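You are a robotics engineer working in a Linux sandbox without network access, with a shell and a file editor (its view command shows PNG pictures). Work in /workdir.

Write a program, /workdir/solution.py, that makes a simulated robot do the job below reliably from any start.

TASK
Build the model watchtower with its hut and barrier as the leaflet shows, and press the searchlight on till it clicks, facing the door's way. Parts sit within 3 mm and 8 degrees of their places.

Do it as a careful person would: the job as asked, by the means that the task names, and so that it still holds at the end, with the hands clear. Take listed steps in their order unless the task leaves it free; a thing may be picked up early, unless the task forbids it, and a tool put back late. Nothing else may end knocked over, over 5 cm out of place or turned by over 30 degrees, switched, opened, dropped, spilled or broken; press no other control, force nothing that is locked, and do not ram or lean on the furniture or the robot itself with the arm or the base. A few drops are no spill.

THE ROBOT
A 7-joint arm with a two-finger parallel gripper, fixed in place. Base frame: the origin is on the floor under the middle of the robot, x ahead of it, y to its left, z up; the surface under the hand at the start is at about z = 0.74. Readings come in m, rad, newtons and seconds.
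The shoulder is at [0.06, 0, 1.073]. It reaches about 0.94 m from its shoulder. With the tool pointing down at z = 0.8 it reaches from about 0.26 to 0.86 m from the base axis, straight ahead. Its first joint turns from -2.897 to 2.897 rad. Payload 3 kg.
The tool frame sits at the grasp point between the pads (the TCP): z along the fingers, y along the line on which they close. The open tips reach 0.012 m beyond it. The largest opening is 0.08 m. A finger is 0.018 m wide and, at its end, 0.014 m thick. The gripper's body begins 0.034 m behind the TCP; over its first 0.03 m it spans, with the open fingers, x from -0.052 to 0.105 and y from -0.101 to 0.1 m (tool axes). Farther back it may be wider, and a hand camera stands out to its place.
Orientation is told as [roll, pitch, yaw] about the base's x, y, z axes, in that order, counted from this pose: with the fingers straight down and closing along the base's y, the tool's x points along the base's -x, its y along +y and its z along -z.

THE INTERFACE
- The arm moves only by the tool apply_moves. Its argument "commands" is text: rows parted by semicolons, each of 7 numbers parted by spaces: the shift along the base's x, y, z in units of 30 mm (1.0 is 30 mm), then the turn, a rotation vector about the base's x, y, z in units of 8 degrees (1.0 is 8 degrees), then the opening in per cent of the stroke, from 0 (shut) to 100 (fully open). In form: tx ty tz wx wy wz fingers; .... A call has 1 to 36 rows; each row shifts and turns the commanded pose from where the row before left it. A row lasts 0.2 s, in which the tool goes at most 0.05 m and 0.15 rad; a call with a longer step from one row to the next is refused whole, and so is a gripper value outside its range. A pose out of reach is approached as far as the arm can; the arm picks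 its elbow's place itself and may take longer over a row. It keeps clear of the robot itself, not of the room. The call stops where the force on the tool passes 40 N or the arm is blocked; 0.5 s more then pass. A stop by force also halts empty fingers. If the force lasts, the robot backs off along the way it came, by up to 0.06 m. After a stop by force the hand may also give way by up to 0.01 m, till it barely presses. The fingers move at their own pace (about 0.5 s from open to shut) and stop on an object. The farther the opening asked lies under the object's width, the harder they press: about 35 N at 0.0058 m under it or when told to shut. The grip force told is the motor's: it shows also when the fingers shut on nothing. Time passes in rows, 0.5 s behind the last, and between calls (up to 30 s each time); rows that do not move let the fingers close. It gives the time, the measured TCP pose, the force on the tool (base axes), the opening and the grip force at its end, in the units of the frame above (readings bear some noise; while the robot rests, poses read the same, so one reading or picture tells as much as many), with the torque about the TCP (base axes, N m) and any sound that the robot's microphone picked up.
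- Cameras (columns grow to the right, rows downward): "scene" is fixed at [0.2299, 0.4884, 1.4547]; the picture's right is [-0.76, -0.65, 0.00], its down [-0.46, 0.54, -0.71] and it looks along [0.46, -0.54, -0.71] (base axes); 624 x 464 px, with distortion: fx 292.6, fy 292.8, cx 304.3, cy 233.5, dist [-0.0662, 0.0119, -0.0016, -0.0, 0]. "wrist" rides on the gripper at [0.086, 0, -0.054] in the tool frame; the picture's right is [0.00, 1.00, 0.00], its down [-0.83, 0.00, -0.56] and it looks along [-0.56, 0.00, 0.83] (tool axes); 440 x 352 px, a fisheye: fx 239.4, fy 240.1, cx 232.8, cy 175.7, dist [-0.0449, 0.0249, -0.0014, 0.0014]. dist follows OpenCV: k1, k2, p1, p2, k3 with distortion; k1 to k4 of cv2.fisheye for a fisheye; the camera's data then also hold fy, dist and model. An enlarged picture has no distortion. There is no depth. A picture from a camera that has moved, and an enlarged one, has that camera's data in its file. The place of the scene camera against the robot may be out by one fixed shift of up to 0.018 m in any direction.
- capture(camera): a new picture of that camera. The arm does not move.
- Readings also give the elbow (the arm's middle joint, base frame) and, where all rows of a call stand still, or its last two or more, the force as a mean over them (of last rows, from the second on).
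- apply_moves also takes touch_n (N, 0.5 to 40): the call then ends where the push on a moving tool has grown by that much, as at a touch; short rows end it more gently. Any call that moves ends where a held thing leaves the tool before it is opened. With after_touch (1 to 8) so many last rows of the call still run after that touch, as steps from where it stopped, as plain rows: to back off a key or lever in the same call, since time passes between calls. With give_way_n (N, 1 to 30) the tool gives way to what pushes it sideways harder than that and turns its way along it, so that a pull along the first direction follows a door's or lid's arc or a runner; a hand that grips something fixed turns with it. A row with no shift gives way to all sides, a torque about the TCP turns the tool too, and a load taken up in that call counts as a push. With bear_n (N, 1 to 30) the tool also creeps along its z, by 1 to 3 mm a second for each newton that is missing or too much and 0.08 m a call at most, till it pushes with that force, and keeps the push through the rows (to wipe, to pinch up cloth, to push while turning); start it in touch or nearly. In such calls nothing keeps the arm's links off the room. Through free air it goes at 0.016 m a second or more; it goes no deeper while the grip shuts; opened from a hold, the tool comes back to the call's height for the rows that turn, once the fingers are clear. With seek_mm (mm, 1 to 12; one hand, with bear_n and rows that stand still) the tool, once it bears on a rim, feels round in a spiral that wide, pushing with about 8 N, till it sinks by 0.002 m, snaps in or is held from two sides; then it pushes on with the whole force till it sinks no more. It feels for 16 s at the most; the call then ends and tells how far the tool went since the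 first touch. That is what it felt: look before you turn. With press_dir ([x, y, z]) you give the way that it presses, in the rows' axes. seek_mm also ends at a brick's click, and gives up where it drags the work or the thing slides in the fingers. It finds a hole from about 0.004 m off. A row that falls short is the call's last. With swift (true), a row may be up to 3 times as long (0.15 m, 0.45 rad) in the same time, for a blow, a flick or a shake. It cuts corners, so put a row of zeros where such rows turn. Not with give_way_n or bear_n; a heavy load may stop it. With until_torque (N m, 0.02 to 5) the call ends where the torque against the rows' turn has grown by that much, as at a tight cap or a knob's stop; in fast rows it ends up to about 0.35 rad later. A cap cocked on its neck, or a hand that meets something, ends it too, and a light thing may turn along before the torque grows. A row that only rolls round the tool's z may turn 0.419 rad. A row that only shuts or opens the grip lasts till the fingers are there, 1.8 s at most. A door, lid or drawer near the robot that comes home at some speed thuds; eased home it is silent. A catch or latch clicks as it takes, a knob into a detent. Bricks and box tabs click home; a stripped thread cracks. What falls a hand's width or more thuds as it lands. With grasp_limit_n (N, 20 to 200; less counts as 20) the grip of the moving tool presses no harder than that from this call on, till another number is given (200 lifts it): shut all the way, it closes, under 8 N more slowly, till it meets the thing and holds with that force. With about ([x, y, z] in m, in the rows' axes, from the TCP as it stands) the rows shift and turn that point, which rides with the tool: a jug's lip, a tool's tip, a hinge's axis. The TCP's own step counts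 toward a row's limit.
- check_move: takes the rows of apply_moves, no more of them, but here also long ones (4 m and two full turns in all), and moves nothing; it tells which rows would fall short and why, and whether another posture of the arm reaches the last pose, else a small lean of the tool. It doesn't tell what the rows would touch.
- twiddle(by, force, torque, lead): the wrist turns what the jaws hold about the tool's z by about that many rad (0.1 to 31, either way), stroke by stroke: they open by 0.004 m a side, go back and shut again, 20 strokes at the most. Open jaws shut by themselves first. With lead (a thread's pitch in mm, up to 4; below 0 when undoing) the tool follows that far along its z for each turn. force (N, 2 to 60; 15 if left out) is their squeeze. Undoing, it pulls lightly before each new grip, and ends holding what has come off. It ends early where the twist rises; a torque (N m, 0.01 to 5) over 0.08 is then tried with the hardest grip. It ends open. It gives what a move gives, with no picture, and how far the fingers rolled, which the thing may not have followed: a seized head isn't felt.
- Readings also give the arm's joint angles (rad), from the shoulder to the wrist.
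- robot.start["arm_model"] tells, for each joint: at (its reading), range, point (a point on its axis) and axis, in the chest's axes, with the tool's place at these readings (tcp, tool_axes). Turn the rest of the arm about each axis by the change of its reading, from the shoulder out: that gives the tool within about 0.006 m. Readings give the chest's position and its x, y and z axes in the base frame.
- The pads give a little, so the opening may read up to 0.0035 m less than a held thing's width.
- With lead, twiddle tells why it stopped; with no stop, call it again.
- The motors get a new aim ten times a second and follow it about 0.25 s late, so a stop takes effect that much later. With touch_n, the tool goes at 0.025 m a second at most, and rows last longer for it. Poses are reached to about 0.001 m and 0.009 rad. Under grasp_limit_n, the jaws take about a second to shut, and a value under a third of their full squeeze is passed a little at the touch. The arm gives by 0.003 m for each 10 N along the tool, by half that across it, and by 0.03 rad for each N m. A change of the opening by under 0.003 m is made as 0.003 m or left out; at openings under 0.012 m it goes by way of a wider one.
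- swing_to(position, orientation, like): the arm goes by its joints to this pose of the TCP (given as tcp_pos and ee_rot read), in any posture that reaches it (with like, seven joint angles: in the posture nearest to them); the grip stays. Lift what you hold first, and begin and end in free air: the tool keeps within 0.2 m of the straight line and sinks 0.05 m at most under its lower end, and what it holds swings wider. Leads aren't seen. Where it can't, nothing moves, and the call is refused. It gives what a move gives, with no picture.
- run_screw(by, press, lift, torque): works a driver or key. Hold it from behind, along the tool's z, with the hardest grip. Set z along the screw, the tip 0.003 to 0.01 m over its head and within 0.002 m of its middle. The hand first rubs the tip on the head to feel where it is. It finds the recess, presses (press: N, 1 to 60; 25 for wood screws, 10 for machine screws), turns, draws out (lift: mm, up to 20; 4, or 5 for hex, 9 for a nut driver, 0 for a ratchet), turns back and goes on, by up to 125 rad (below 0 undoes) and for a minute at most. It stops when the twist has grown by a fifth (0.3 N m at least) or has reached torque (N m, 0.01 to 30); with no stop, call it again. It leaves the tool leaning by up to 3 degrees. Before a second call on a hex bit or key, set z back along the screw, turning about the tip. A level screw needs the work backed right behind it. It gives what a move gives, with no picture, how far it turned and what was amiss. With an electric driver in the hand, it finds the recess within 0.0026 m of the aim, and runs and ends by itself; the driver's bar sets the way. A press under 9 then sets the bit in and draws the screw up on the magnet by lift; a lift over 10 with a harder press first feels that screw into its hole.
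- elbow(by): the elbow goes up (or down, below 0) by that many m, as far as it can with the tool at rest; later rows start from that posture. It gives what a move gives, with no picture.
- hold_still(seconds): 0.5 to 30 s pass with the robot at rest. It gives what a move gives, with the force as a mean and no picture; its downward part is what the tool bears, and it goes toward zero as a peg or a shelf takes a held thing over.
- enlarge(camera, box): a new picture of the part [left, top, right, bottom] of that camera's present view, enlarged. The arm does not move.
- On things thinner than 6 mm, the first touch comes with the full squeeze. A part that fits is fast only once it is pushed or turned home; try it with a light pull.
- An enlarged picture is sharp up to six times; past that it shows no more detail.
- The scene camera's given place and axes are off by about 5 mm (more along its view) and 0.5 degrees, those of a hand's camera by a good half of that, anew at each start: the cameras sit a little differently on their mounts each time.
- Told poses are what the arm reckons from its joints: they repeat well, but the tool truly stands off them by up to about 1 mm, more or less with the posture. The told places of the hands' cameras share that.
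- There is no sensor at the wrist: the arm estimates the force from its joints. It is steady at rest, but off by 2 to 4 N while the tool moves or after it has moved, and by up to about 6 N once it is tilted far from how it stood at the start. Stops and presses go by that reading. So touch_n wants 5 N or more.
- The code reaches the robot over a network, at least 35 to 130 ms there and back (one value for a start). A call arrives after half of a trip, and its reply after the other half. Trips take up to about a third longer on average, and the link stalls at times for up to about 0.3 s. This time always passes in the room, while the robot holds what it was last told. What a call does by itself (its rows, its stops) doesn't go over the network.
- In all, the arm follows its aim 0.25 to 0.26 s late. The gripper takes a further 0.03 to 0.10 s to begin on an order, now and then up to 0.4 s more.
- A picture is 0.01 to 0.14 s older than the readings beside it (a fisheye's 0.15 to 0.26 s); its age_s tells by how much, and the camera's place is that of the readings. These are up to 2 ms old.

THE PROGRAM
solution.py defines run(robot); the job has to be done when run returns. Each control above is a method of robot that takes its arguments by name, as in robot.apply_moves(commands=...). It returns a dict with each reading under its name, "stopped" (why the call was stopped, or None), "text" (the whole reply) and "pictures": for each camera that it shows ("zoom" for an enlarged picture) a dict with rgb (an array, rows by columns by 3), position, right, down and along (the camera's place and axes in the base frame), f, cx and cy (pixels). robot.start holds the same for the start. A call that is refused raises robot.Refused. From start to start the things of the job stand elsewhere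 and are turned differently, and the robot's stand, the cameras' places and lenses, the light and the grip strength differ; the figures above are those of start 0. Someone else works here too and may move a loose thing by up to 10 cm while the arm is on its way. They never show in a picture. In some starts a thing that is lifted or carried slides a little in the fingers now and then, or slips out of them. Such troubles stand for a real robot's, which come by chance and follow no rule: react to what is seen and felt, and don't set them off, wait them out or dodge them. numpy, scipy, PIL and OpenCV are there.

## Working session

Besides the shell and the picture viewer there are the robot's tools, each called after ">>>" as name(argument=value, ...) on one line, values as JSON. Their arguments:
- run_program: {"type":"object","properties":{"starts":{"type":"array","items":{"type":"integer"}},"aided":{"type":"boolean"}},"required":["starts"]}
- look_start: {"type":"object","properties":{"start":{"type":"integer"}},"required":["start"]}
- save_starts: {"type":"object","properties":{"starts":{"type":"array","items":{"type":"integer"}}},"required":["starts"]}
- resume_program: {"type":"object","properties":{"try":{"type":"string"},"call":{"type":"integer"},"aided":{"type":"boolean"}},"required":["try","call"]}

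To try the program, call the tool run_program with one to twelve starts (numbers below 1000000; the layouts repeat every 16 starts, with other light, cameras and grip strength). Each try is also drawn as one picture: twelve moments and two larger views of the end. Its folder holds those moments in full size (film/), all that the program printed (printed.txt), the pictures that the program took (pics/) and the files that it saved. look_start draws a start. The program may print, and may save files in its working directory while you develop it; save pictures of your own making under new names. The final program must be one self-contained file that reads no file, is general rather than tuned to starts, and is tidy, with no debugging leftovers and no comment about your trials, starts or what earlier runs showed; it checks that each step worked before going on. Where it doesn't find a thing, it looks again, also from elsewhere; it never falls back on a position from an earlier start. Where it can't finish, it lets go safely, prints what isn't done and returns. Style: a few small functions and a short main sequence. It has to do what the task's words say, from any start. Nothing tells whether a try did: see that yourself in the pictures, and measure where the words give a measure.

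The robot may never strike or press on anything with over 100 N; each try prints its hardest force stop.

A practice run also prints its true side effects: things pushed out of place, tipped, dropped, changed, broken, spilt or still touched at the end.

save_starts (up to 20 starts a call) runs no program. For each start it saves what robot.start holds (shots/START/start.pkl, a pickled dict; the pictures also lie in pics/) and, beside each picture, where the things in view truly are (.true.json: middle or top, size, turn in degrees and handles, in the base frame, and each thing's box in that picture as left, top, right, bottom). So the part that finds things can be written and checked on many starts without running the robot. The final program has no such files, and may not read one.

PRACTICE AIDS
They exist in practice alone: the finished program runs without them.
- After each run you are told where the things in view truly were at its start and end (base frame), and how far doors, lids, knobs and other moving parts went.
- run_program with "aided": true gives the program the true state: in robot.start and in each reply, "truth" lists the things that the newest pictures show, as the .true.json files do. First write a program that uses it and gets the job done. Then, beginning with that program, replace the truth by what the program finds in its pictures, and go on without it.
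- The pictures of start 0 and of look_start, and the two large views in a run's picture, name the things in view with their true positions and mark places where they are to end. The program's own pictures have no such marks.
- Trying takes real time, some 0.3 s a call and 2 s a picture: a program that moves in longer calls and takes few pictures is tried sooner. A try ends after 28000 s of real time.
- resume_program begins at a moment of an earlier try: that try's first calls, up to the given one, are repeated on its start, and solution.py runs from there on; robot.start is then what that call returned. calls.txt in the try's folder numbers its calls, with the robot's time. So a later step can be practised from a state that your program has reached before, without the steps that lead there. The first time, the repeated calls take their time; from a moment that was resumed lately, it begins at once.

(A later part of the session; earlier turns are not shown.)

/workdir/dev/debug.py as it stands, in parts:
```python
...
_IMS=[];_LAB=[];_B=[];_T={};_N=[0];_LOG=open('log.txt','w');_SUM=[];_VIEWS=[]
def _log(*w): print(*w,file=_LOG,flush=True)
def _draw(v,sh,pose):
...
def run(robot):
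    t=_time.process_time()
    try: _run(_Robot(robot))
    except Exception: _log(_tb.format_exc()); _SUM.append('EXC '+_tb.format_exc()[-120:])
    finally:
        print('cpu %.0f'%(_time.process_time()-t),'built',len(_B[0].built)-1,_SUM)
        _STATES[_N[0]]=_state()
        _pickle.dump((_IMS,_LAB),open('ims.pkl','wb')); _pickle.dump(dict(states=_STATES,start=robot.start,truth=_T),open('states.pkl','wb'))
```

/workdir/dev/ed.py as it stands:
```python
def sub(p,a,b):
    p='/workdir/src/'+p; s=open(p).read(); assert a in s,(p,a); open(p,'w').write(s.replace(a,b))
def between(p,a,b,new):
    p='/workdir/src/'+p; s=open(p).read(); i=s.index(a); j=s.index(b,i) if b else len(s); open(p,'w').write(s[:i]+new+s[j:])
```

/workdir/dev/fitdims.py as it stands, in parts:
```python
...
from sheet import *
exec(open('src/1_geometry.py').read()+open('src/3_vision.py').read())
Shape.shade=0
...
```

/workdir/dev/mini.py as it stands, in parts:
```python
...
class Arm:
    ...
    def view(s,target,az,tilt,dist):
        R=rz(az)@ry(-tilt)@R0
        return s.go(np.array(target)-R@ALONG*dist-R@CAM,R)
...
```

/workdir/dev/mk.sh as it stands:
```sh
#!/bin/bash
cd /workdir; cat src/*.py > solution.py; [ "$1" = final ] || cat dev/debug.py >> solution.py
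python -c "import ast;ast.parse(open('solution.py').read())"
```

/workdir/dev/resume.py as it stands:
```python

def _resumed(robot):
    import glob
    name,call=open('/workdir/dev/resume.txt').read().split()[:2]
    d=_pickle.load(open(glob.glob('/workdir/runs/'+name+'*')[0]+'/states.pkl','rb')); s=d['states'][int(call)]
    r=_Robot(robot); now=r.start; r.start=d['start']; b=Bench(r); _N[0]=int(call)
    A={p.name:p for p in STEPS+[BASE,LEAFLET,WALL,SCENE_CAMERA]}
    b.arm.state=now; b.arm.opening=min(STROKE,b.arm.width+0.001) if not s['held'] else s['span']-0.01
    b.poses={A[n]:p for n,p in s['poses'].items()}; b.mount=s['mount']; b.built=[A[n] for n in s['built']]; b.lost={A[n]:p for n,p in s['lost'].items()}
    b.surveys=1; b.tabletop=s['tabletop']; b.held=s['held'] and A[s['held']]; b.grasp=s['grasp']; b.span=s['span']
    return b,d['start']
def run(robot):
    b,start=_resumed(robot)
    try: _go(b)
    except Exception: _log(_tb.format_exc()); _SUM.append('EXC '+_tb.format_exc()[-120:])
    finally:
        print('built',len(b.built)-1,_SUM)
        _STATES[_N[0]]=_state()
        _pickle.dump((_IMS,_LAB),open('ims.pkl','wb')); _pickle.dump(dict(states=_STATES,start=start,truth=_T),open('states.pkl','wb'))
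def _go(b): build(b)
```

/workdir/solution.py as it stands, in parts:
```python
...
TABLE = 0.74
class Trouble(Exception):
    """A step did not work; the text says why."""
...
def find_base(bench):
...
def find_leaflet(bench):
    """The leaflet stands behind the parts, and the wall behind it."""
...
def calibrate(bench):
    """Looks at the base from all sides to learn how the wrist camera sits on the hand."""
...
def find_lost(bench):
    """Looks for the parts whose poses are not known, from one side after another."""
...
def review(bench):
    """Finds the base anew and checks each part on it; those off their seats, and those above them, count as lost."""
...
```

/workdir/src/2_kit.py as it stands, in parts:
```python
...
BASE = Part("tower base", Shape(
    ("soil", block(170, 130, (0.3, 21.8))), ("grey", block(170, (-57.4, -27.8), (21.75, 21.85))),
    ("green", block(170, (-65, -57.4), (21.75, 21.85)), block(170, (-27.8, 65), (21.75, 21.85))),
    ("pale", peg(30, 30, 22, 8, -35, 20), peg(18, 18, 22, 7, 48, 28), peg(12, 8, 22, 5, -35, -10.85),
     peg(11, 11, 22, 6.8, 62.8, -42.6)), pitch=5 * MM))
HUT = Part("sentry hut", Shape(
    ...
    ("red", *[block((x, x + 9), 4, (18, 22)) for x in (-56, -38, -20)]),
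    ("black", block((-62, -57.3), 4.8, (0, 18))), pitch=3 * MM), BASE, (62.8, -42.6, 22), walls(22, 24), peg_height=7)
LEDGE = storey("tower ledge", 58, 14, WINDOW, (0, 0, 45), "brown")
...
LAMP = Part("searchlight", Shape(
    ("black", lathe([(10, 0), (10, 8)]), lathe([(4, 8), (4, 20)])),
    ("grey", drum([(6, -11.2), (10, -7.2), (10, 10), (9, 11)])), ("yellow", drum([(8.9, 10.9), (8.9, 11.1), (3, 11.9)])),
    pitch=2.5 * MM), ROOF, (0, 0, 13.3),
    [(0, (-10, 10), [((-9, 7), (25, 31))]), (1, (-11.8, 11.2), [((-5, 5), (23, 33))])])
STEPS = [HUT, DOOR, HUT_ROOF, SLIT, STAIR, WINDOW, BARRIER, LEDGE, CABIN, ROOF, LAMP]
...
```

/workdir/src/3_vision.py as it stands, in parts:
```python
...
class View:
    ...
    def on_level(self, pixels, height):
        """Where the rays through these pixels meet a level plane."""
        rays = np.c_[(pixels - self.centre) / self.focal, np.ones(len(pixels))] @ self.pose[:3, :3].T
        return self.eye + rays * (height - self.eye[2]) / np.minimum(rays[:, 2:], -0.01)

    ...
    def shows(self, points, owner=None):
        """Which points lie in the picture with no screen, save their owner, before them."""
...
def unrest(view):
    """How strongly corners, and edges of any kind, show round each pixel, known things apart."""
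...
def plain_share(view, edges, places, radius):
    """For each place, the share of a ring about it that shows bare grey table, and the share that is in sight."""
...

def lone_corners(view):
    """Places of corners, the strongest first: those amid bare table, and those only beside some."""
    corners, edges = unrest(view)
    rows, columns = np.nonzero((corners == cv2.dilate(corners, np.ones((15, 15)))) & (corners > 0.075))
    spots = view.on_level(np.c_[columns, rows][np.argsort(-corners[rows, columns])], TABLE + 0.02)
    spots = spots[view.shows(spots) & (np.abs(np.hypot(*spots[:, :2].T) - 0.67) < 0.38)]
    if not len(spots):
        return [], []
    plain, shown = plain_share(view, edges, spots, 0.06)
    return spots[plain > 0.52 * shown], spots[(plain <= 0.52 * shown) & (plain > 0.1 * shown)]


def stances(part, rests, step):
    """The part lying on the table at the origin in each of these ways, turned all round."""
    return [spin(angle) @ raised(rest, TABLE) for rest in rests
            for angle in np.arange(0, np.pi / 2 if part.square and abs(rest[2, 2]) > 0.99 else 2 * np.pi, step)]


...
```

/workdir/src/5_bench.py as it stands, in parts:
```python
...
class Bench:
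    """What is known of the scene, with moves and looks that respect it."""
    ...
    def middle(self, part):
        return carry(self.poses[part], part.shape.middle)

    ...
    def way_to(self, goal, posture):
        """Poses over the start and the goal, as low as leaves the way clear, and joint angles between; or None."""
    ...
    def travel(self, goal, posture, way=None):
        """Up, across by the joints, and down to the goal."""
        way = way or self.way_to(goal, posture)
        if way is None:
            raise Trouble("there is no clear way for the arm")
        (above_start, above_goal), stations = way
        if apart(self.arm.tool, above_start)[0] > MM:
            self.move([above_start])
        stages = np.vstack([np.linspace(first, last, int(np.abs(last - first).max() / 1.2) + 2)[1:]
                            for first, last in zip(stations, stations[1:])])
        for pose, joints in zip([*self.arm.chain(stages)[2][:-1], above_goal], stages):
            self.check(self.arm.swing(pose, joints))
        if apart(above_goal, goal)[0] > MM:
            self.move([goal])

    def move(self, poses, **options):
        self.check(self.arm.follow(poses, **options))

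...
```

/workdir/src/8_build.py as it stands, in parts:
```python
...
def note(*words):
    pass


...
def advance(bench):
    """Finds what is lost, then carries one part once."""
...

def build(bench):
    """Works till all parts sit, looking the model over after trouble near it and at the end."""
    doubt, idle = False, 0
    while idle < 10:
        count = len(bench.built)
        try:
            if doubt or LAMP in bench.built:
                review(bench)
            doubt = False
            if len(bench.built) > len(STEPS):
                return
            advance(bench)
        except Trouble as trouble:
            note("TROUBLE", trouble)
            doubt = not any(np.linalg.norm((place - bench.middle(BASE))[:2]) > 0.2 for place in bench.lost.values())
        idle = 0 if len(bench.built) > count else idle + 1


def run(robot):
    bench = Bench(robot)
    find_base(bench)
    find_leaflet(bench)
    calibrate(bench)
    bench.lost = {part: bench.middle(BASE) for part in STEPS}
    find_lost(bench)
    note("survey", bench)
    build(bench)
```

```bash
cd /workdir && cat > tmp/e.py <<'EOF'
import sys; sys.path.insert(0,'/workdir/dev')
from ed import *
between('3_vision.py','def lone_corners','def stances','''def lone_corners(view):
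    """Places of corners, the strongest first: the clear ones amid bare table, and the doubtful ones."""
    corners, edges = unrest(view)
    rows, columns = np.nonzero((corners == cv2.dilate(corners, np.ones((15, 15)))) & (corners > 0.05))
    order = np.argsort(-corners[rows, columns])
    spots, clear = view.on_level(np.c_[columns, rows][order], TABLE + 0.02), corners[rows, columns][order] > 0.075
    near = view.shows(spots) & (np.abs(np.hypot(*spots[:, :2].T) - 0.67) < 0.38)
    if not near.any():
        return [], []
    plain, shown = plain_share(view, edges, spots, 0.06)
    likely = near & clear & (plain > 0.52 * shown)
    return spots[likely], spots[near & ~likely & (plain > np.where(clear, 0.1, 0.52) * shown)]


''')
sub('5_bench.py','''            self.move([above_start])
        stages''','''            self.move([above_start])
        if np.abs(self.arm.joints - stations[0]).max() > 0.3:
            (above_start, above_goal), stations = self.way_to(goal, posture) or way
            self.move([above_start])
        stages''')
sub('2_kit.py','62.8, -42.6)), pitch=5','62.3, -42.4)), pitch=5')
sub('2_kit.py','BASE, (62.8, -42.6, 22)','BASE, (62.3, -42.4, 22)')
between('8_build.py','def run(robot)',None,'''def get_bearings(bench):
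    """Finds the base, the leaflet and the loose parts, and learns how the wrist camera sits."""
    find_base(bench)
    find_leaflet(bench)
    calibrate(bench)
    bench.lost = {part: bench.middle(BASE) for part in STEPS}
    find_lost(bench)
    note("survey", bench)


def run(robot):
    bench = Bench(robot)
    try:
        get_bearings(bench)
        build(bench)
    except Trouble as trouble:
        print(f"Giving up: {trouble}.")
    undone = [part.name for part in STEPS if part not in bench.built]
    print(f"Not in place: {', '.join(undone)}." if undone else "The watchtower is built.")
''')
between('8_build.py','def build(bench)','def get_bearings','''def build(bench):
    """Works till all parts sit, looking the model over after trouble near it and at the end."""
    doubt, idle = False, 0
    while idle < 10:
        count = len(bench.built)
        try:
            if doubt or LAMP in bench.built:
                review(bench)
            doubt = False
            if len(bench.built) > len(STEPS):
                return
            advance(bench)
        except Trouble as trouble:
            note("TROUBLE", trouble)
            print(f"Trying anew: {trouble}.")
            doubt = not any(np.linalg.norm((place - bench.middle(BASE))[:2]) > 0.2 for place in bench.lost.values())
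        idle = 0 if len(bench.built) > count else idle + 1
    raise Trouble("ten tries in a row brought no part to its seat")


''')
EOF
python tmp/e.py && dev/mk.sh && grep -n "way_to(goal" solution.py
```

```text
812:        way = way or self.way_to(goal, posture)
819:            (above_start, above_goal), stations = self.way_to(goal, posture) or way
```

```bash
cd /workdir && python - <<'EOF'
s=open('dev/debug.py').read()
s=s.replace("def _log(*w): print(*w,file=_LOG,flush=True)","_print=print\ndef _log(*w): _print(*w,file=_LOG,flush=True)\nprint=_log")
s=s.replace("        print('cpu %.0f'","        _print('cpu %.0f'")
open('dev/debug.py','w').write(s)
s=open('dev/resume.py').read()
s=s.replace("        print('built'","        _print('built'")
open('dev/resume.py','w').write(s)
EOF
dev/mk.sh
```

```text
(no output)
```

>>> run_program(starts=[48,49,50,52], aided=true)

```text
start 48: the program ran to its end; ended at 1667 s after 898 calls; force stops 0; side effects: none; picture: runs/018_start48/film.png
truly, at the start (base frame, m): tower base middle [0.659, 0.324, 0.755], turned -87.0 degrees; door storey middle [0.787, 0.382, 0.77], turned 105.0 degrees; slit storey middle [0.783, 0.498, 0.763], turned -30.0 degrees; window storey middle [0.591, 0.113, 0.766], turned -86.0 degrees; tower ledge middle [0.501, 0.142, 0.751], turned -23.0 degrees; lookout cabin middle [0.699, 0.48, 0.762], turned 34.0 degrees; railed roof middle [0.76, 0.163, 0.752], turned -86.0 degrees; door stair middle [0.583, 0.47, 0.749], turned 14.0 degrees; sentry hut middle [0.519, 0.354, 0.764], turned 60.0 degrees; pointed roof middle [0.769, 0.272, 0.751], turned 83.0 degrees; striped barrier middle [0.65, 0.121, 0.752], turned -86.0 degrees; searchlight middle [0.422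, 0.04, 0.75], turned -114.0 degrees
truly, at the end (base frame, m): tower base middle [0.659, 0.324, 0.755], turned -87.0 degrees; door storey middle [0.728, 0.363, 0.783], turned -84.0 degrees; slit storey middle [0.769, 0.367, 0.766], turned -84.0 degrees; window storey middle [0.829, 0.373, 0.774], turned -88.0 degrees; tower ledge middle [0.848, 0.374, 0.797], turned -88.0 degrees; lookout cabin middle [0.864, 0.374, 0.816], turned 0.0 degrees; railed roof middle [0.761, 0.162, 0.752], turned -87.0 degrees; door stair middle [0.642, 0.358, 0.771], turned -87.0 degrees; sentry hut middle [0.69, 0.278, 0.786], turned -87.0 degrees; pointed roof middle [0.69, 0.278, 0.815], turned 93.0 degrees; striped barrier middle [0.619, 0.286, 0.774], turned -86.0 degrees; searchlight middle [0.422, 0.04, 0.75], turned -114.0 degrees
cpu 437 built 3 ['stop:lookout cabin', 'stop:slit storey', '#132 the slit storey is not where it was', '#348 the railed roof left the fingers', 'stop:lookout cabin', '#536 the lookout cabin is not where it was', '#634 the arm stopped: it fell short', '#720 the arm stopped: it fell short', '#812 the arm stopped: it fell short', '#898 the arm stopped: it fell short', "EXC  SystemError('dev limit')\n                                        ^^^^^^^^^^^^^^^^^^^^^^^^^^^^^^\nSystemError: dev limit\n"]

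start 49: the program ran to its end; ended at 6278 s after 3007 calls; force stops 3, the hardest at 92 N; side effects: none; picture: runs/018_start49/film.png
truly, at the start (base frame, m): tower base middle [0.6, -0.221, 0.755], turned 97.0 degrees; door storey middle [0.598, -0.484, 0.77], turned -69.0 degrees; slit storey middle [0.615, 0.026, 0.763], turned -62.0 degrees; window storey middle [0.396, -0.476, 0.766], turned 55.0 degrees; tower ledge middle [0.773, -0.295, 0.751], turned -127.0 degrees; lookout cabin middle [0.814, 0.005, 0.762], turned -55.0 degrees; railed roof middle [0.355, -0.264, 0.752], turned 141.0 degrees; door stair middle [0.639, -0.387, 0.749], turned -2.0 degrees; sentry hut middle [0.945, -0.072, 0.764], turned 104.0 degrees; pointed roof middle [0.512, -0.342, 0.751], turned -156.0 degrees; striped barrier middle [0.431, -0.382, 0.752], turned -42.0 degrees; searchlight middle [0.432, -0.624, 0.75], turned -7.0 degrees
truly, at the end (base frame, m): tower base middle [0.6, -0.221, 0.755], turned 97.0 degrees; door storey middle [0.515, -0.261, 0.771], turned 96.0 degrees; slit storey middle [0.454, -0.263, 0.762], turned -87.0 degrees; window storey middle [0.406, -0.264, 0.762], turned 91.0 degrees; tower ledge middle [0.356, -0.235, 0.769], turned -77.0 degrees; lookout cabin middle [0.322, -0.249, 0.767], turned -61.0 degrees; railed roof middle [0.268, -0.275, 0.769], turned -83.0 degrees; door stair middle [0.619, -0.255, 0.771], turned 96.0 degrees; sentry hut middle [0.567, -0.177, 0.786], turned 97.0 degrees; pointed roof middle [0.567, -0.176, 0.815], turned -173.0 degrees; striped barrier middle [0.638, -0.182, 0.774], turned 97.0 degrees; searchlight middle [0.251, -0.277, 0.758], turned 97.0 degrees
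cpu 2101 built 2 ['stop:searchlight', '#430 the arm stopped: the force on the tool passed its limit at 55 N (the readings ar', '#625 the arm stopped: the force on the tool passed its limit at 92 N (the readings ar', '#820 the arm stopped: the force on the tool passed its limit at 72 N (the readings ar', 'stop:sentry hut', '#874 the fingers did not close on the sentry hut', '#1553 the sentry hut is not to be seen', '#2290 the sentry hut is not to be seen', '#3007 the sentry hut is not to be seen', "EXC  SystemError('dev limit')\n                                        ^^^^^^^^^^^^^^^^^^^^^^^^^^^^^^\nSystemError: dev limit\n"]

start 50: the program ran to its end; ended at 998 s after 544 calls; force stops 1, the hardest at 43 N; side effects: none; picture: runs/018_start50/film.png
truly, at the start (base frame, m): tower base middle [0.476, 0.517, 0.755], turned -50.0 degrees; door storey middle [0.824, 0.329, 0.77], turned -14.0 degrees; slit storey middle [0.305, 0.764, 0.763], turned 115.0 degrees; window storey middle [0.432, 0.366, 0.766], turned -159.0 degrees; tower ledge middle [0.34, 0.381, 0.751], turned 47.0 degrees; lookout cabin middle [0.242, 0.538, 0.762], turned 165.0 degrees; railed roof middle [0.524, 0.646, 0.752], turned 138.0 degrees; door stair middle [0.329, 0.51, 0.749], turned -121.0 degrees; sentry hut middle [0.386, 0.717, 0.764], turned 96.0 degrees; pointed roof middle [0.616, 0.382, 0.751], turned 111.0 degrees; striped barrier middle [0.592, 0.22, 0.752], turned 164.0 degrees; searchlight middle [0.79, 0.464, 0.75], turned 51.0 degrees
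truly, at the end (base frame, m): tower base middle [0.476, 0.517, 0.755], turned -50.0 degrees; door storey middle [0.469, 0.556, 0.792], turned -51.0 degrees; slit storey middle [0.468, 0.556, 0.837], turned 129.0 degrees; window storey middle [0.468, 0.556, 0.878], turned -141.0 degrees; tower ledge middle [0.468, 0.556, 0.908], turned 39.0 degrees; lookout cabin middle [0.469, 0.556, 0.933], turned 129.0 degrees; railed roof middle [0.347, 0.555, 0.763], turned 135.0 degrees; door stair middle [0.442, 0.534, 0.771], turned -50.0 degrees; sentry hut middle [0.528, 0.498, 0.786], turned -51.0 degrees; pointed roof middle [0.528, 0.498, 0.815], turned 129.0 degrees; striped barrier middle [0.466, 0.463, 0.774], turned -50.0 degrees; searchlight middle [0.79, 0.464, 0.75], turned 51.0 degrees
cpu 265 built 4 ['stop:railed roof', '#350 no grasp reaches the searchlight', '#367 no grasp reaches the searchlight', '#396 the arm stopped: the force on the tool passed its limit at 43 N (the readings ar', '#538 the arm stopped: it fell short', '#540 the arm stopped: it fell short', '#542 the arm stopped: it fell short', '#544 the arm stopped: it fell short', "EXC  SystemError('dev limit')\n                                        ^^^^^^^^^^^^^^^^^^^^^^^^^^^^^^\nSystemError: dev limit\n"]

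start 52: the program ran to its end; ended at 535 s after 341 calls; force stops 0; side effects: none; picture: runs/018_start52/film.png
truly, at the start (base frame, m): tower base middle [0.308, 0.567, 0.755], turned -44.0 degrees; door storey middle [0.433, 0.36, 0.77], turned 74.0 degrees; slit storey middle [0.019, 0.696, 0.763], turned 137.0 degrees; window storey middle [0.592, 0.432, 0.766], turned 139.0 degrees; tower ledge middle [0.264, 0.844, 0.751], turned 122.0 degrees; lookout cabin middle [0.143, 0.615, 0.762], turned -93.0 degrees; railed roof middle [0.474, 0.584, 0.752], turned 97.0 degrees; door stair middle [0.046, 0.803, 0.749], turned 76.0 degrees; sentry hut middle [0.354, 0.765, 0.764], turned 139.0 degrees; pointed roof middle [0.393, 0.645, 0.751], turned -136.0 degrees; striped barrier middle [0.545, 0.537, 0.752], turned 37.0 degrees; searchlight middle [0.496, 0.439, 0.75], turned -151.0 degrees
truly, at the end (base frame, m): tower base middle [0.308, 0.567, 0.755], turned -44.0 degrees; door storey middle [0.297, 0.606, 0.792], turned -44.0 degrees; slit storey middle [0.297, 0.607, 0.837], turned 136.0 degrees; window storey middle [0.297, 0.607, 0.878], turned 136.0 degrees; tower ledge middle [0.264, 0.844, 0.751], turned 122.0 degrees; lookout cabin middle [0.143, 0.615, 0.762], turned -93.0 degrees; railed roof middle [0.474, 0.584, 0.752], turned 97.0 degrees; door stair middle [0.273, 0.581, 0.771], turned -44.0 degrees; sentry hut middle [0.362, 0.554, 0.786], turned -44.0 degrees; pointed roof middle [0.362, 0.554, 0.815], turned -134.0 degrees; striped barrier middle [0.304, 0.513, 0.774], turned -45.0 degrees; searchlight middle [0.496, 0.439, 0.75], turned -151.0 degrees; leaflet middle [0.526, 0.856, 0.873], turned -46.0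 degrees
cpu 103 built 7 ['#148 the door storey is not where it was', '#286 no grasp reaches the tower ledge', '#297 no grasp reaches the tower ledge', '#308 no grasp reaches the tower ledge', '#319 no grasp reaches the tower ledge', '#330 no grasp reaches the tower ledge', '#341 no grasp reaches the tower ledge', "EXC  SystemError('dev limit')\n                                        ^^^^^^^^^^^^^^^^^^^^^^^^^^^^^^\nSystemError: dev limit\n"]
```

```bash
cd /workdir && cut -c1-210 runs/018_start48/log.txt | awk '$1+0>=0' | grep -v " held \| support \| aim " | head -120
```

```text
101 179s survey mount [-0.2 -1.2  3.6] [-0.   0.1 -0. ] missing []
101 179s plan slit storey None cpu38
103 188s plan lookout cabin STOP grasp [ 0.  0. 30.] z[ 0.2 -0.  -1. ] x[ 1.  -0.   0.2] span54 open70/70 goal[522.6 247.  740. ] up1.0 j3 -0.0/0.7 cpu43
108 197s take lookout cabin [ 0.4 -0.3  0.3] [-0.1  0.1  0.2] m0.84/0.69 [698.2 480.5 762.4] T[699 480 762] y34 t0
111 202s grip 0.0 28.0 [0.8, -1.0, 0.1]
120 216s down T [0.1 0.3 0.7] [-0.2  0.   0.3] [0.8, -0.9, 0.6]
124 220s after lookout cabin [ 0.4 -0.2  0.5] [-0.2 -0.   0.2] m0.80/0.69 [523.  246.9 762.5] T[523 247 762] y25 t0
127 227s plan slit storey STOP grasp [-6.3  0.  41.5] z[ 0.8 -0.  -0.6] x[ 0.6 -0.   0.8] span44 open60/60 goal[442.6 307.  740. ] up1.0 j3 -0.0/-0.0 cpu46
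132 233s take slit storey [ 2.1  0.  -0. ] [ 0.  -0.  -0.3] m0.03/0.56 [784.7 498.8 763. ] T[709 462 763] y-34 t0
132 233s TROUBLE the slit storey is not where it was
Trying anew: the slit storey is not where it was.
141 248s plan sentry hut FINAL grasp [ 0.   0.  30.8] z[ 0.  0. -1.] x[-0. -1.  0.] span34 open50/50 goal[689.5 277.5 762. ] up1.0 j3 -0.0/-0.0 cpu53
144 255s take sentry hut [ 0.2 -0.4  0. ] [-0. -0.  0.] m0.86/0.43 [518.1 354.2 764.6] T[519 354 764] y60 t0
147 260s grip -0.1 28.3 [2.1, -0.9, -0.5]
155 275s down T [ 0.3 -0.4  0.3] [ 0.3 -0.  -0.3] [-0.3, -1.5, -1.4]
159 279s after sentry hut [-0.9  0.1  0.2] [ 0.2 -0.3 -0.1] m0.85/0.43 [688.5 277.5 786.7] T[690 277 786] y-87 t0
159 279s plan door storey FINAL grasp [ 0.   0.  41.7] z[ 0.  -0.2 -1. ] x[-0.   1.  -0.2] span44 open60/60 goal[676.8 359.9 762. ] up1.0 j3 -0.0/-0.0 cpu56
162 284s take door storey [ 0.2 -0.6  0.5] [ 0.  -0.   0.1] m0.81/0.45 [786.5 382.1 770.5] T[787 382 770] y105 t0
165 289s grip 0.0 28.1 [0.3, 0.5, 1.2]
174 306s down T [ 0.2  0.5 -0.1] [0.  0.2 0.2] [-1.0, -0.3, -0.2]
178 309s after door storey [ 0.2 -0.   0.4] [-0.1  0.2  0.2] m0.83/0.45 [677.1 359.9 792.4] T[678 360 792] y-87 t0
178 309s plan pointed roof FINAL grasp [ 0.   0.  16.5] z[-0.2  0.  -1. ] x[-1.   0.   0.2] span42 open58/58 goal[689.5 277.5 804. ] up1.0 j3 -0.0/-0.0 cpu63
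184 325s take pointed roof [-0.2 -0.6  0.1] [ 0.  -0.1  0. ] m0.81/0.32 [768.3 272.3 751.7] T[769 272 751] y83 t0
187 330s grip -0.6 26.3 [0.2, -1.0, -2.2]
194 342s down T [0.1 0.3 0.9] [ 0.1 -0.2 -0. ] [-0.8, 0.2, -0.1]
198 346s after pointed roof [-0.3  0.4  0.1] [ 0.1 -0.7 -0.1] m0.76/0.32 [689.1 277.8 815.6] T[690 278 815] y93 t0
198 346s plan slit storey FINAL grasp [ 0.   0.  28.8] z[ 0.2 -0.  -1. ] x[ 1.  -0.   0.2] span44 open60/60 goal[676.8 359.9 814. ] up1.0 j3 0.4/-0.0 cpu65
205 358s take slit storey [0.2 0.3 0.2] [-0.1  0.   0.2] m0.80/0.56 [708.4 462.2 763.3] T[709 462 763] y-34 t0
208 364s grip 0.0 27.8 [1.1, -1.2, 0.8]
215 375s down T [-0.1 -0.1  0.7] [-0.2 -0.1 -0. ] [0.6, 0.5, 0.3]
219 379s after slit storey [0.5 0.  0.5] [ 0.1 -0.3 -0.1] m0.83/0.56 [677.2 359.9 837.5] T[677 360 837] y-87 t0
219 379s plan door stair FINAL grasp [ 0.  -5.5 19.5] z[-0.   0.3 -0.9] x[-0.   0.9  0.3] span24 open40/40 goal[646.  358.1 762. ] up1.0 j3 -0.0/0.5 cpu68
227 395s take door stair [-0.7 -0.   0. ] [-0.  -0.  -0.1] m0.91/0.17 [581.4 470.7 749. ] T[583 470 749] y14 t0
230 400s grip -0.2 27.2 [-0.2, -0.5, -1.2]
240 419s down T [0.8 0.6 1.9] [ 0.   0.1 -0. ] [0.5, 0.7, 1.4]
244 423s after door stair [0. 0. 0.] [0. 0. 0.] m0.00/0.00 [642.  357.9 771. ] T[643 358 771] y-87 t0
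249 431s after door stair [-0.7  0.   0.9] [-0.  -0.4  0.2] m0.93/0.24 [641.3 357.9 771.9] T[643 358 771] y-87 t0
249 431s plan window storey FINAL grasp [ 0.   0.  34.3] z[ 0.   0.2 -1. ] x[-0.  -1.  -0.2] span44 open60/60 goal[676.8 359.9 852. ] up1.0 j3 -0.0/-0.0 cpu72
254 440s take window storey [ 0.2 -0.1  0.1] [ 0.  0. -0.] m0.86/0.49 [590.9 113.1 766.7] T[591 113 766] y-86 t0
257 446s grip 0.2 27.9 [0.2, -0.6, -0.9]
264 457s down T [-0.3 -0.1  1.3] [ 0.1  0.  -0.3] [0.1, -0.4, -0.9]
268 461s after window storey [-1.   0.4  0.1] [ 0.2  0.1 -0.4] m0.88/0.48 [675.9 360.1 878.6] T[677 360 878] y-87 t0
268 461s plan striped barrier FINAL grasp [ 3.7  0.  25.2] z[-0.6  0.  -0.8] x[-0.8  0.   0.6] span22 open38/38 goal[620.1 259.2 762. ] up1.0 j3 -0.0/-0.0 cpu84
273 479s take striped barrier [ 0.   0.3 -0. ] [-0.   0.  -0.6] m0.94/0.29 [649.  121.5 752. ] T[650 121 752] y-86 t0
276 485s grip -0.4 26.6 [-1.7, -0.9, -0.5]
283 496s down T [0.1 0.3 6.1] [ 0.4 -0.1  0.3] [-2.1, -1.4, -1.2]
286 499s down T [ 0.5 -0.9  7.8] [ 0.2 -0.1 -0.2] [-1.1, -1.2, 0.4]
289 503s down T [-0.  -1.   6.2] [-0.3  0.4  0.1] [-1.8, -2.5, -1.0]
292 507s down T [-0.6 -0.4  6.9] [ 0.  -0.1 -0.2] [-2.0, -0.2, 0.0]
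295 511s down T [0.6 0.2 0.3] [-0.  -0.1 -0.2] [-0.3, 0.1, -0.3]
299 516s after striped barrier [-0.6  0.7  0. ] [-0.1 -0.   0.1] m0.94/0.32 [617.9 286.9 774. ] T[619 286 774] y-87 t0
299 516s plan tower ledge FINAL grasp [ 0.   0.  16.5] z[ 0.  0. -1.] x[-1.  0.  0.] span58 open74/74 goal[676.8 359.9 897. ] up1.0 j3 0.7/-0.0 cpu89
305 527s take tower ledge [-0.7 -0.6  0.2] [0.  0.  0.1] m0.86/0.53 [499.9 141.9 751.3] T[501 142 751] y-23 t0
308 533s grip -0.6 26.9 [0.8, -0.5, -0.1]
316 548s down T [ 0.2 -0.3  1.1] [-0.  -0.1 -0.1] [-0.9, -0.6, 0.4]
320 552s after tower ledge [-0.8  0.3  0.6] [ 0.1 -0.1 -0.7] m0.88/0.52 [676.  360.1 908.6] T[677 360 908] y-88 t0
320 552s plan lookout cabin FINAL grasp [ 0.  0. 27.] z[-0.  -0.2 -1. ] x[-0.  -1.   0.2] span54 open70/70 goal[676.8 359.9 911. ] up1.0 j3 -0.0/-0.0 cpu92
325 560s take lookout cabin [ 0.1 -1.1  0.3] [0.1 0.1 0.1] m0.80/0.69 [522.7 245.9 762.3] T[523 247 762] y25 t0
328 566s grip 0.0 27.6 [0.8, -0.4, -0.8]
336 580s down T [-0.5  0.3  0.5] [0.3 0.  0.1] [0.8, 0.8, -0.9]
340 584s after lookout cabin [-0.4  0.3  0.3] [ 0.3 -0.  -0.6] m0.85/0.69 [676.4 360.  933.3] T[677 361 933] y3 t0
340 584s plan railed roof FINAL grasp [ 0.   0.  16.5] z[ 0.  0. -1.] x[-1.  0.  0.] span58 open74/74 goal[676.8 359.9 947. ] up1.0 j3 -0.0/-0.0 cpu95
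344 591s take railed roof [-1.2 -1.2 -0.2] [ 0.   0.  -0.3] m0.72/1.01 [758.7 162.5 751.6] T[760 163 752] y-86 t0
347 597s grip -0.6 26.0 [0.1, 0.5, -0.5]
348 598s TROUBLE the railed roof left the fingers
Trying anew: the railed roof left the fingers.
351 602s seen tower base [0.  0.7 0.6] [ 0.1 -0.1  0.1] m0.91/1.91 [658.9 324.5 755.7] T[659 324 755] y-87 t0
352 602s after sentry hut [1.2 1.5 0.6] [ 0.4 -0.9  0.3] m0.87/0.20 [690.4 278.8 787.1] T[690 277 786] y-87 t0
353 602s after door storey [0.6 1.1 0.1] [-0.1  0.7 -0.2] m0.81/0.22 [677.7 361.  792.1] T[677 360 792] y-87 t0
354 602s after pointed roof [ 3.7  1.2 -1.2] [ 0.4 -0.6  0.1] m0.79/0.35 [693.1 278.6 814.3] T[690 278 815] y93 t0
356 605s after pointed roof [0.9 1.2 0.3] [ 0.2 -0.6  0. ] m0.76/0.34 [690.3 278.7 815.9] T[690 278 815] y93 t0
357 605s after slit storey [-0.8  0.8  0.8] [ 0.1  0.3 -0.3] m0.88/0.30 [676.1 360.7 837.8] T[677 360 837] y-87 t0
358 605s after door stair [-1.1 -0.4  1. ] [-0.3  0.1  0. ] m0.80/0.28 [641.  357.5 772. ] T[643 358 771] y-87 t0
359 605s after window storey [-0.5  1.1  1.1] [ 0.4 -0.4 -0.5] m0.87/0.30 [676.1 360.8 879.6] T[677 360 878] y-88 t0
360 605s after striped barrier [-0.2  0.  -0.7] [-0.1 -0.2  0.5] m0.93/0.38 [618.1 286.2 773.2] T[619 286 774] y-87 t0
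361 605s after tower ledge [ 2.1  5.5 -0.4] [ 0.8 -0.8  0.9] m0.79/0.15 [678.7 365.3 907.6] T[677 360 908] y-87 t0
361 605s after tower ledge no view
361 605s after tower ledge no view
361 605s after tower ledge no view
363 608s seen railed roof [0. 0. 0.] [0. 0. 0.] m0.58/0.28 [654.6 370.2 770.1] T[761 162 752] y-87 t0
365 610s seen tower ledge [0. 0. 0.] [0. 0. 0.] m0.39/0.57 [689.9 369.3 918.8] T[677 360 908] y-87 t0
367 612s seen tower ledge [0. 0. 0.] [0. 0. 0.] m0.55/0.15 [719.2 287.8 771.2] T[677 360 908] y-87 t0
369 614s seen lookout cabin [0. 0. 0.] [0. 0. 0.] m0.55/0.49 [657.2 267.5 785.6] T[677 361 933] y3 t0
524 919s seen tower ledge [0. 0. 0.] [0. 0. 0.] m0.16/0.52 [668.2 342.1 915.9] T[848 374 797] y-88 t40
526 921s seen tower ledge [0. 0. 0.] [0. 0. 0.] m0.72/0.27 [656.9 360.  771.4] T[848 374 797] y-88 t40
528 922s seen lookout cabin [0. 0. 0.] [0. 0. 0.] m0.62/0.58 [656.8 336.5 783.8] T[864 374 816] y0 t40
528 922s plan tower ledge None cpu184
531 932s plan lookout cabin STOP grasp [21.  0.  3.] z[-0.9  0.   0.5] x[-0.5  0.  -0.9] span54 open70/70 goal[604.3  90.3 767. ] up0.0 j3 -0.0/-0.0 cpu190
536 943s take lookout cabin [-1.1  3.7 -0. ] [ 0.1 -0.6 -0.4] m0.44/0.38 [655.9 340.2 783.9] T[864 374 816] y0 t40
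536 943s TROUBLE the lookout cabin is not where it was
Trying anew: the lookout cabin is not where it was.
540 949s seen tower base [0.  0.9 0.8] [ 0.  -0.2 -0.1] m0.92/1.91 [658.8 324.7 756. ] T[659 324 755] y-87 t0
541 949s after sentry hut [0.7 1.8 0.6] [ 0.3 -1.   0.5] m0.80/0.20 [689.8 279.2 787.1] T[690 278 786] y-87 t0
542 949s after door storey [-0.2  0.9  1.2] [0.3 0.1 0.4] m0.34/0.16 [676.6 360.7 793.2] T[728 363 783] y-84 t113
546 956s after door storey [ 0.4  1.2 -0.2] [-0.1  0.1  1.2] m0.18/0.22 [677.2 361.2 791.8] T[728 363 783] y-84 t113
548 959s after door storey [-0.2  0.6 -1.3] [-0.  0. -0.] m0.10/0.20 [676.6 360.5 790.7] T[728 363 783] y-84 t113
550 961s after door storey [0.5 1.5 0.2] [0.1 0.4 1.3] m0.25/0.23 [677.5 361.4 792.2] T[728 363 783] y-84 t113
551 961s after pointed roof [1.3 1.4 0.3] [ 0.1 -0.2  0.2] m0.87/0.25 [690.8 278.8 815.9] T[690 278 815] y93 t0
552 961s after door stair [-0.3  0.7 -0.2] [-0.  -0.1 -0.3] m0.54/0.01 [641.7 358.7 770.8] T[642 358 771] y-87 t0
552 961s after door stair no view
552 961s after door stair no view
552 961s after door stair no view
553 961s after striped barrier [ 0.3  0.1 -1.1] [-0.1 -0.2  0.8] m0.85/0.39 [618.4 286.3 772.8] T[619 286 774] y-86 t0
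556 967s seen lookout cabin [0. 0. 0.] [0. 0. 0.] m0.54/0.52 [693.3 270.3 783.9] T[864 374 816] y0 t40
558 969s seen door storey [0. 0. 0.] [0. 0. 0.] m0.65/0.13 [699.1 283.7 780.3] T[728 363 783] y-84 t113
560 972s seen slit storey [0. 0. 0.] [0. 0. 0.] m0.72/0.12 [696.6 284.1 783.8] T[769 367 766] y-84 t112
562 974s seen door stair [0. 0. 0.] [0. 0. 0.] m0.66/0.23 [726.  380.  774.4] T[642 358 771] y-87 t0
568 985s seen window storey [0. 0. 0.] [0. 0. 0.] m0.83/0.18 [702.  284.5 781.8] T[829 373 774] y-88 t40
  #633 swing_to REFUSED it found no way there; nothing moved {'position': [-0.10776016813108893, 0.27240892252246496, 0.9421815116736559], 'orientation': [0.0, -0.17453292519943298, 0.5674244968547041], 'like':
  #634 apply_moves None {'out of reach, approached as far as the arm can': "row 6 (row 6: the arm would meet the robot's body; short by 0.009 m and 0.035 rad)"}
634 1134s TROUBLE the arm stopped: it fell short
Trying anew: the arm stopped: it fell short.
637 1139s seen tower base [0.5 0.8 0.7] [ 0.1 -0.4  0.3] m0.88/1.99 [659.2 324.6 755.9] T[659 324 755] y-87 t0
638 1139s after sentry hut [ 1.2  1.4 -0.7] [0.3 0.  0.5] m0.73/0.09 [690.8 278.7 785.8] T[690 278 786] y-87 t0
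639 1139s after pointed roof [ 3.3  1.4 -1.1] [ 0.3 -0.6  0.1] m0.79/0.33 [692.7 278.9 814.5] T[690 278 815] y93 t0
640 1139s after striped barrier [-0.1  0.8  0.6] [-0.2  0.4  0.5] m0.88/0.45 [618.3 287.  774.5] T[619 286 774] y-86 t0
642 1142s seen lookout cabin [0. 0. 0.] [0. 0. 0.] m0.61/0.46 [655.  267.2 781.3] T[864 374 816] y0 t40
648 1151s seen door storey [0. 0. 0.] [0. 0. 0.] m0.57/0.10 [698.9 282.6 780.7] T[728 363 783] y-84 t113
650 1154s seen door stair [0. 0. 0.] [0. 0. 0.] m0.78/0.21 [726.6 382.  770.5] T[642 358 771] y-87 t0
  #719 swing_to REFUSED it found no way there; nothing moved {'position': [-0.10789344002722553, 0.2720749009066291, 0.9421815116736559], 'orientation': [5.551115123125783e-17, -0.17453292519943298, 0.568043770
```

View /workdir/runs/018_start48/film.png

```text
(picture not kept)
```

```bash
cd /workdir && cut -c1-200 runs/018_start49/log.txt | grep -v " held \| support \| aim \|Trying" | awk '{n=$1; sub("#","",n); if (n+0<440) print}' | grep -v " grip \| take " | head -70
```

```text
121 220s survey mount [-1.1 -3.3 -3.8] [-0.1  0.   0.3] missing []
121 220s plan sentry hut FINAL grasp [ 0.   0.  30.8] z[-0.  -0.8 -0.6] x[-0.  -0.6  0.8] span34 open50/50 goal[ 565.4 -177.   762. ] up1.0 j3 0.0/0.0 cpu57
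138 256s down T [ 0.2 -0.1  0.2] [ 0.1 -0.4 -0.1] [-1.3, 2.5, 0.5]
142 260s after sentry hut [-0.1 -0.2  1.3] [0.1 0.1 0.1] m0.86/0.39 [ 565.3 -177.2  787.8] T[ 567 -177  786] y97 t0
142 260s plan door storey FINAL grasp [ 0.   0.  41.7] z[ 0.  0. -1.] x[-1.  0.  0.] span44 open60/60 goal[ 582.7 -258.6  762. ] up1.0 j3 0.0/0.0 cpu59
160 291s down T [-0.1  0.3  1. ] [-0.  -0.1  0.1] [-0.3, 1.6, -0.2]
164 295s after door storey [ 0.4 -0.1  1. ] [0.  0.1 0.4] m0.87/0.50 [ 583.2 -258.7  793. ] T[ 584 -258  792] y97 t0
164 295s plan pointed roof FINAL grasp [ 0.   0.  16.5] z[ 0.  0. -1.] x[-1.  0.  0.] span42 open58/58 goal[ 565.4 -177.   804. ] up1.0 j3 0.0/0.0 cpu65
178 322s down T [0.6 0.5 0.9] [-0.1 -0.  -0.3] [-0.3, 1.6, 0.9]
182 326s after pointed roof [0.7 0.4 0.6] [ 0.1 -0.2  0.2] m0.73/0.32 [ 566.  -176.7  816.2] T[ 567 -176  815] y-173 t0
182 326s plan slit storey FINAL grasp [ 0.   0.  25.7] z[ 0.  0. -1.] x[-0. -1.  0.] span44 open60/60 goal[ 582.7 -258.6  814. ] up1.0 j3 0.0/0.0 cpu67
197 352s down T [ 0.4 -0.5  0.3] [-0.2  0.2 -0. ] [-1.2, 2.7, 1.6]
201 356s after slit storey [ 0.4 -0.7  0.5] [0.1 0.1 0.2] m0.86/0.52 [ 583.2 -259.4  837.5] T[ 584 -259  837] y-83 t0
201 356s plan door stair FINAL grasp [ 0.  -5.5 19.5] z[-0.   0.3 -0.9] x[-0.   0.9  0.3] span24 open40/40 goal[ 613.4 -255.1  762. ] up1.0 j3 0.0/0.0 cpu69
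217 384s down None [ 0.6 -0.6 -0.3] [ 0.2  0.  -0.1] [-2.6, 3.3, 7.6]
221 388s after door stair [0. 0. 0.] [0. 0. 0.] m0.00/0.00 [ 617.4 -254.6  771. ] T[ 619 -255  771] y96 t0
226 397s after door stair [ 0.1 -0.9  0.9] [-0.1  0.2 -0.3] m0.88/0.24 [ 617.5 -255.6  771.9] T[ 619 -255  771] y96 t0
226 397s plan window storey FINAL grasp [ 0.   0.  34.3] z[ 0.  0. -1.] x[-0.  1.  0.] span44 open60/60 goal[ 582.7 -258.6  852. ] up1.0 j3 0.0/0.0 cpu72
241 423s down T [ 0.3 -0.   1.1] [ 0.1 -0.2  0. ] [0.2, 1.5, 3.2]
245 427s after window storey [ 0.5 -0.6  0.9] [0.  0.2 0.2] m0.82/0.51 [ 583.3 -259.2  879.4] T[ 585 -259  878] y97 t0
245 427s plan striped barrier FINAL grasp [ 3.7  0.  25.2] z[-0.6  0.  -0.8] x[-0.8  0.   0.6] span22 open38/38 goal[ 633.7 -154.8  762. ] up1.0 j3 0.0/0.0 cpu82
260 461s down T [ 0.4 -0.2  1.4] [0.2 0.  0.1] [-1.8, 0.5, 2.0]
264 466s after striped barrier [ 0.3 -0.4  0.9] [0.  0.  0.3] m0.94/0.29 [ 637.2 -182.1  774.8] T[ 638 -182  774] y97 t0
264 466s plan tower ledge FINAL grasp [ 0.   0.  16.5] z[ 0.  0. -1.] x[-0.  1.  0.] span58 open74/74 goal[ 582.7 -258.6  897. ] up1.0 j3 0.0/0.0 cpu85
279 492s down T [0.1 0.2 0.7] [-0.1  0.2 -0.1] [-1.6, 2.5, 1.0]
283 496s after tower ledge [ 0.5 -0.7  0.8] [0.  0.5 0.1] m0.88/0.52 [ 583.4 -259.3  908.8] T[ 585 -259  908] y-83 t0
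283 496s plan lookout cabin FINAL grasp [ 0.  0. 24.] z[ 0.  0. -1.] x[-0.  1.  0.] span54 open70/70 goal[ 582.7 -258.6  911. ] up1.0 j3 0.0/-0.0 cpu86
298 521s down T [0.4 0.3 0.2] [ 0.1 -0.  -0.2] [-0.1, 0.7, 0.6]
302 525s after lookout cabin [ 0.9 -0.7  0.6] [-0.2  0.2 -0.3] m0.83/0.68 [ 583.7 -259.2  933.6] T[ 585 -259  933] y-84 t0
302 525s plan railed roof FINAL grasp [ 0.   0.  16.5] z[ 0.  0. -1.] x[ 1. -0.  0.] span58 open74/74 goal[ 582.7 -258.6  947. ] up1.0 j3 -0.8/-0.0 cpu93
321 576s down None [ 0.1 -0.4 -0.7] [0.  0.2 0. ] [-0.4, 1.8, 10.3]
325 580s after railed roof [-0.3 -1.5  0.3] [-0.2  0.3 -0.4] m0.59/1.00 [ 582.5 -260.   959.1] T[ 585 -260  959] y-84 t0
327 582s plan searchlight STOP grasp [ 7.5 -0.3 36.5] z[-0.6  0.  -0.8] x[ 0.8 -0.  -0.6] span23 open39/39 goal[585.2 -14.  740. ] up1.0 j3 0.0/0.0 cpu103
344 616s down T [1.8 0.4 1. ] [ 0.4 -0.2  0.3] [-2.3, 0.6, 0.8]
348 620s after searchlight [2.2 0.4 1.2] [0.1 0.  0.5] m0.83/0.25 [587.4 -14.  760.2] T[588 -14 759] y-1 t0
348 620s plan searchlight FINAL grasp [ 0.  -0.3 27.5] z[-0.2  0.  -1. ] x[-1.   0.   0.2] span23 open39/39 goal[ 582.7 -258.6  960.3] up1.0 j3 0.0/-0.0 cpu106
  #366 apply_moves stopped in row 13: the force on the tool changed by as much as was asked; the commanded po {'heard': 'snap'}
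366 650s down T [0.  0.3 0.4] [ 0.1 -0.2 -0.1] [-0.6, 1.8, 1.4]
371 655s after searchlight [ 0.7 -2.7  3.1] [ 0.2  0.8 -0.1] m0.82/0.22 [ 584.  -261.3  982.4] T[ 585 -259  979] y96 t0
374 659s after searchlight [ 0.9 -1.2  0.2] [ 0.  -0.2 -0.8] m0.85/0.30 [ 583.9 -259.8  979.5] T[ 585 -259  979] y96 t0
376 661s seen tower base [ 1.2 -0.6  1.8] [ 0.1 -0.4  0. ] m0.77/2.03 [ 599.7 -222.2  757. ] T[ 600 -221  755] y97 t0
377 661s after sentry hut [-1.3 -0.2  1.5] [-0.1  0.   0.8] m0.54/0.12 [ 565.2 -177.8  788. ] T[ 567 -177  786] y97 t0
379 664s after sentry hut [-0.5  0.5  1.6] [-0.3  0.5  0.2] m0.86/0.18 [ 566.3 -177.   788.1] T[ 567 -177  786] y97 t0
380 664s after door storey [-0.3 -0.1  1. ] [ 0.1 -0.2  0.3] m0.89/0.28 [ 583.5 -259.3  793. ] T[ 584 -259  792] y97 t0
381 664s after pointed roof [-1.1  0.8  1.2] [-0.1  0.1  0.4] m0.82/0.23 [ 565.5 -176.8  816.7] T[ 567 -176  815] y-173 t0
382 664s after slit storey [0.4 0.2 1.4] [-0.1 -0.1  0.6] m0.82/0.32 [ 584.2 -259.   838.4] T[ 585 -259  837] y-83 t0
383 664s after door stair [-1.1 -0.6  0.5] [-0.   0.  -0.1] m0.82/0.26 [ 617.4 -255.9  771.5] T[ 619 -255  771] y96 t0
384 664s after window storey [ 0.7 -0.   1.8] [-0.1  0.3  0.4] m0.75/0.24 [ 584.7 -259.2  880.3] T[ 585 -259  878] y97 t0
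385 664s after striped barrier [1.1 0.9 0.6] [ 0.5 -0.1 -0.5] m0.78/0.46 [ 638.7 -181.5  774.4] T[ 638 -182  774] y97 t0
386 664s after tower ledge [-2.1 -1.2  1.9] [ 0.6 -0.  -0.1] m0.83/0.10 [ 581.8 -260.5  909.9] T[ 585 -259  908] y-84 t0
387 664s after lookout cabin [1.  0.  0.9] [ 0.2 -0.1 -0.3] m0.84/0.34 [ 584.9 -259.3  933.9] T[ 585 -259  933] y-84 t0
388 664s after railed roof [ 0.5 -0.1  1.8] [0.1 0.  0.2] m0.71/0.03 [ 584.4 -259.3  960.5] T[ 585 -259  959] y-84 t0
388 664s after railed roof no view
388 664s after railed roof no view
388 664s after railed roof no view
392 674s seen railed roof [0. 0. 0.] [0. 0. 0.] m0.64/1.05 [ 580.8 -258.4  963.2] T[ 585 -259  959] y-84 t0
398 683s seen railed roof [0. 0. 0.] [0. 0. 0.] m0.92/0.31 [ 620.  -318.8  791. ] T[ 585 -259  959] y-84 t0
408 698s seen searchlight [0. 0. 0.] [0. 0. 0.] m0.66/0.11 [ 635.4 -154.7  772.6] T[ 585 -259  979] y96 t0
  #430 swing_to the force on the tool passed its limit at 55 N (the readings are from after the stop); the 
430 738s TROUBLE the arm stopped: the force on the tool passed its limit at 55 N (the readings are from after the stop); the commanded pose is now the measured one
  #431 swing_to None {'heard': 'thud, thud'}
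435 747s seen tower base [-0.6 -0.8  0.7] [-0.1 -0.2  0.3] m0.77/2.03 [ 599.2 -222.9  755.8] T[ 600 -221  755] y97 t0
436 747s after sentry hut [-1.8 -0.3  0.4] [-0.3  0.   1. ] m0.58/0.12 [ 564.7 -177.9  786.9] T[ 567 -177  786] y97 t0
438 750s after sentry hut [0.9 0.6 1.8] [-0.3  0.5  0. ] m0.86/0.18 [ 567.6 -176.9  788.3] T[ 567 -177  786] y97 t0
439 750s after door storey [2.8 2.6 2. ] [-0.3 -0.1 -1. ] m0.27/0.36 [ 586.7 -256.4  794. ] T[ 515 -261  771] y96 t130
Traceback (most recent call last):
  File "solution.py", line 1501, in build
    advance(bench)
    ~~~~~~~^^^^^^^
  File "solution.py", line 1481, in advance
```

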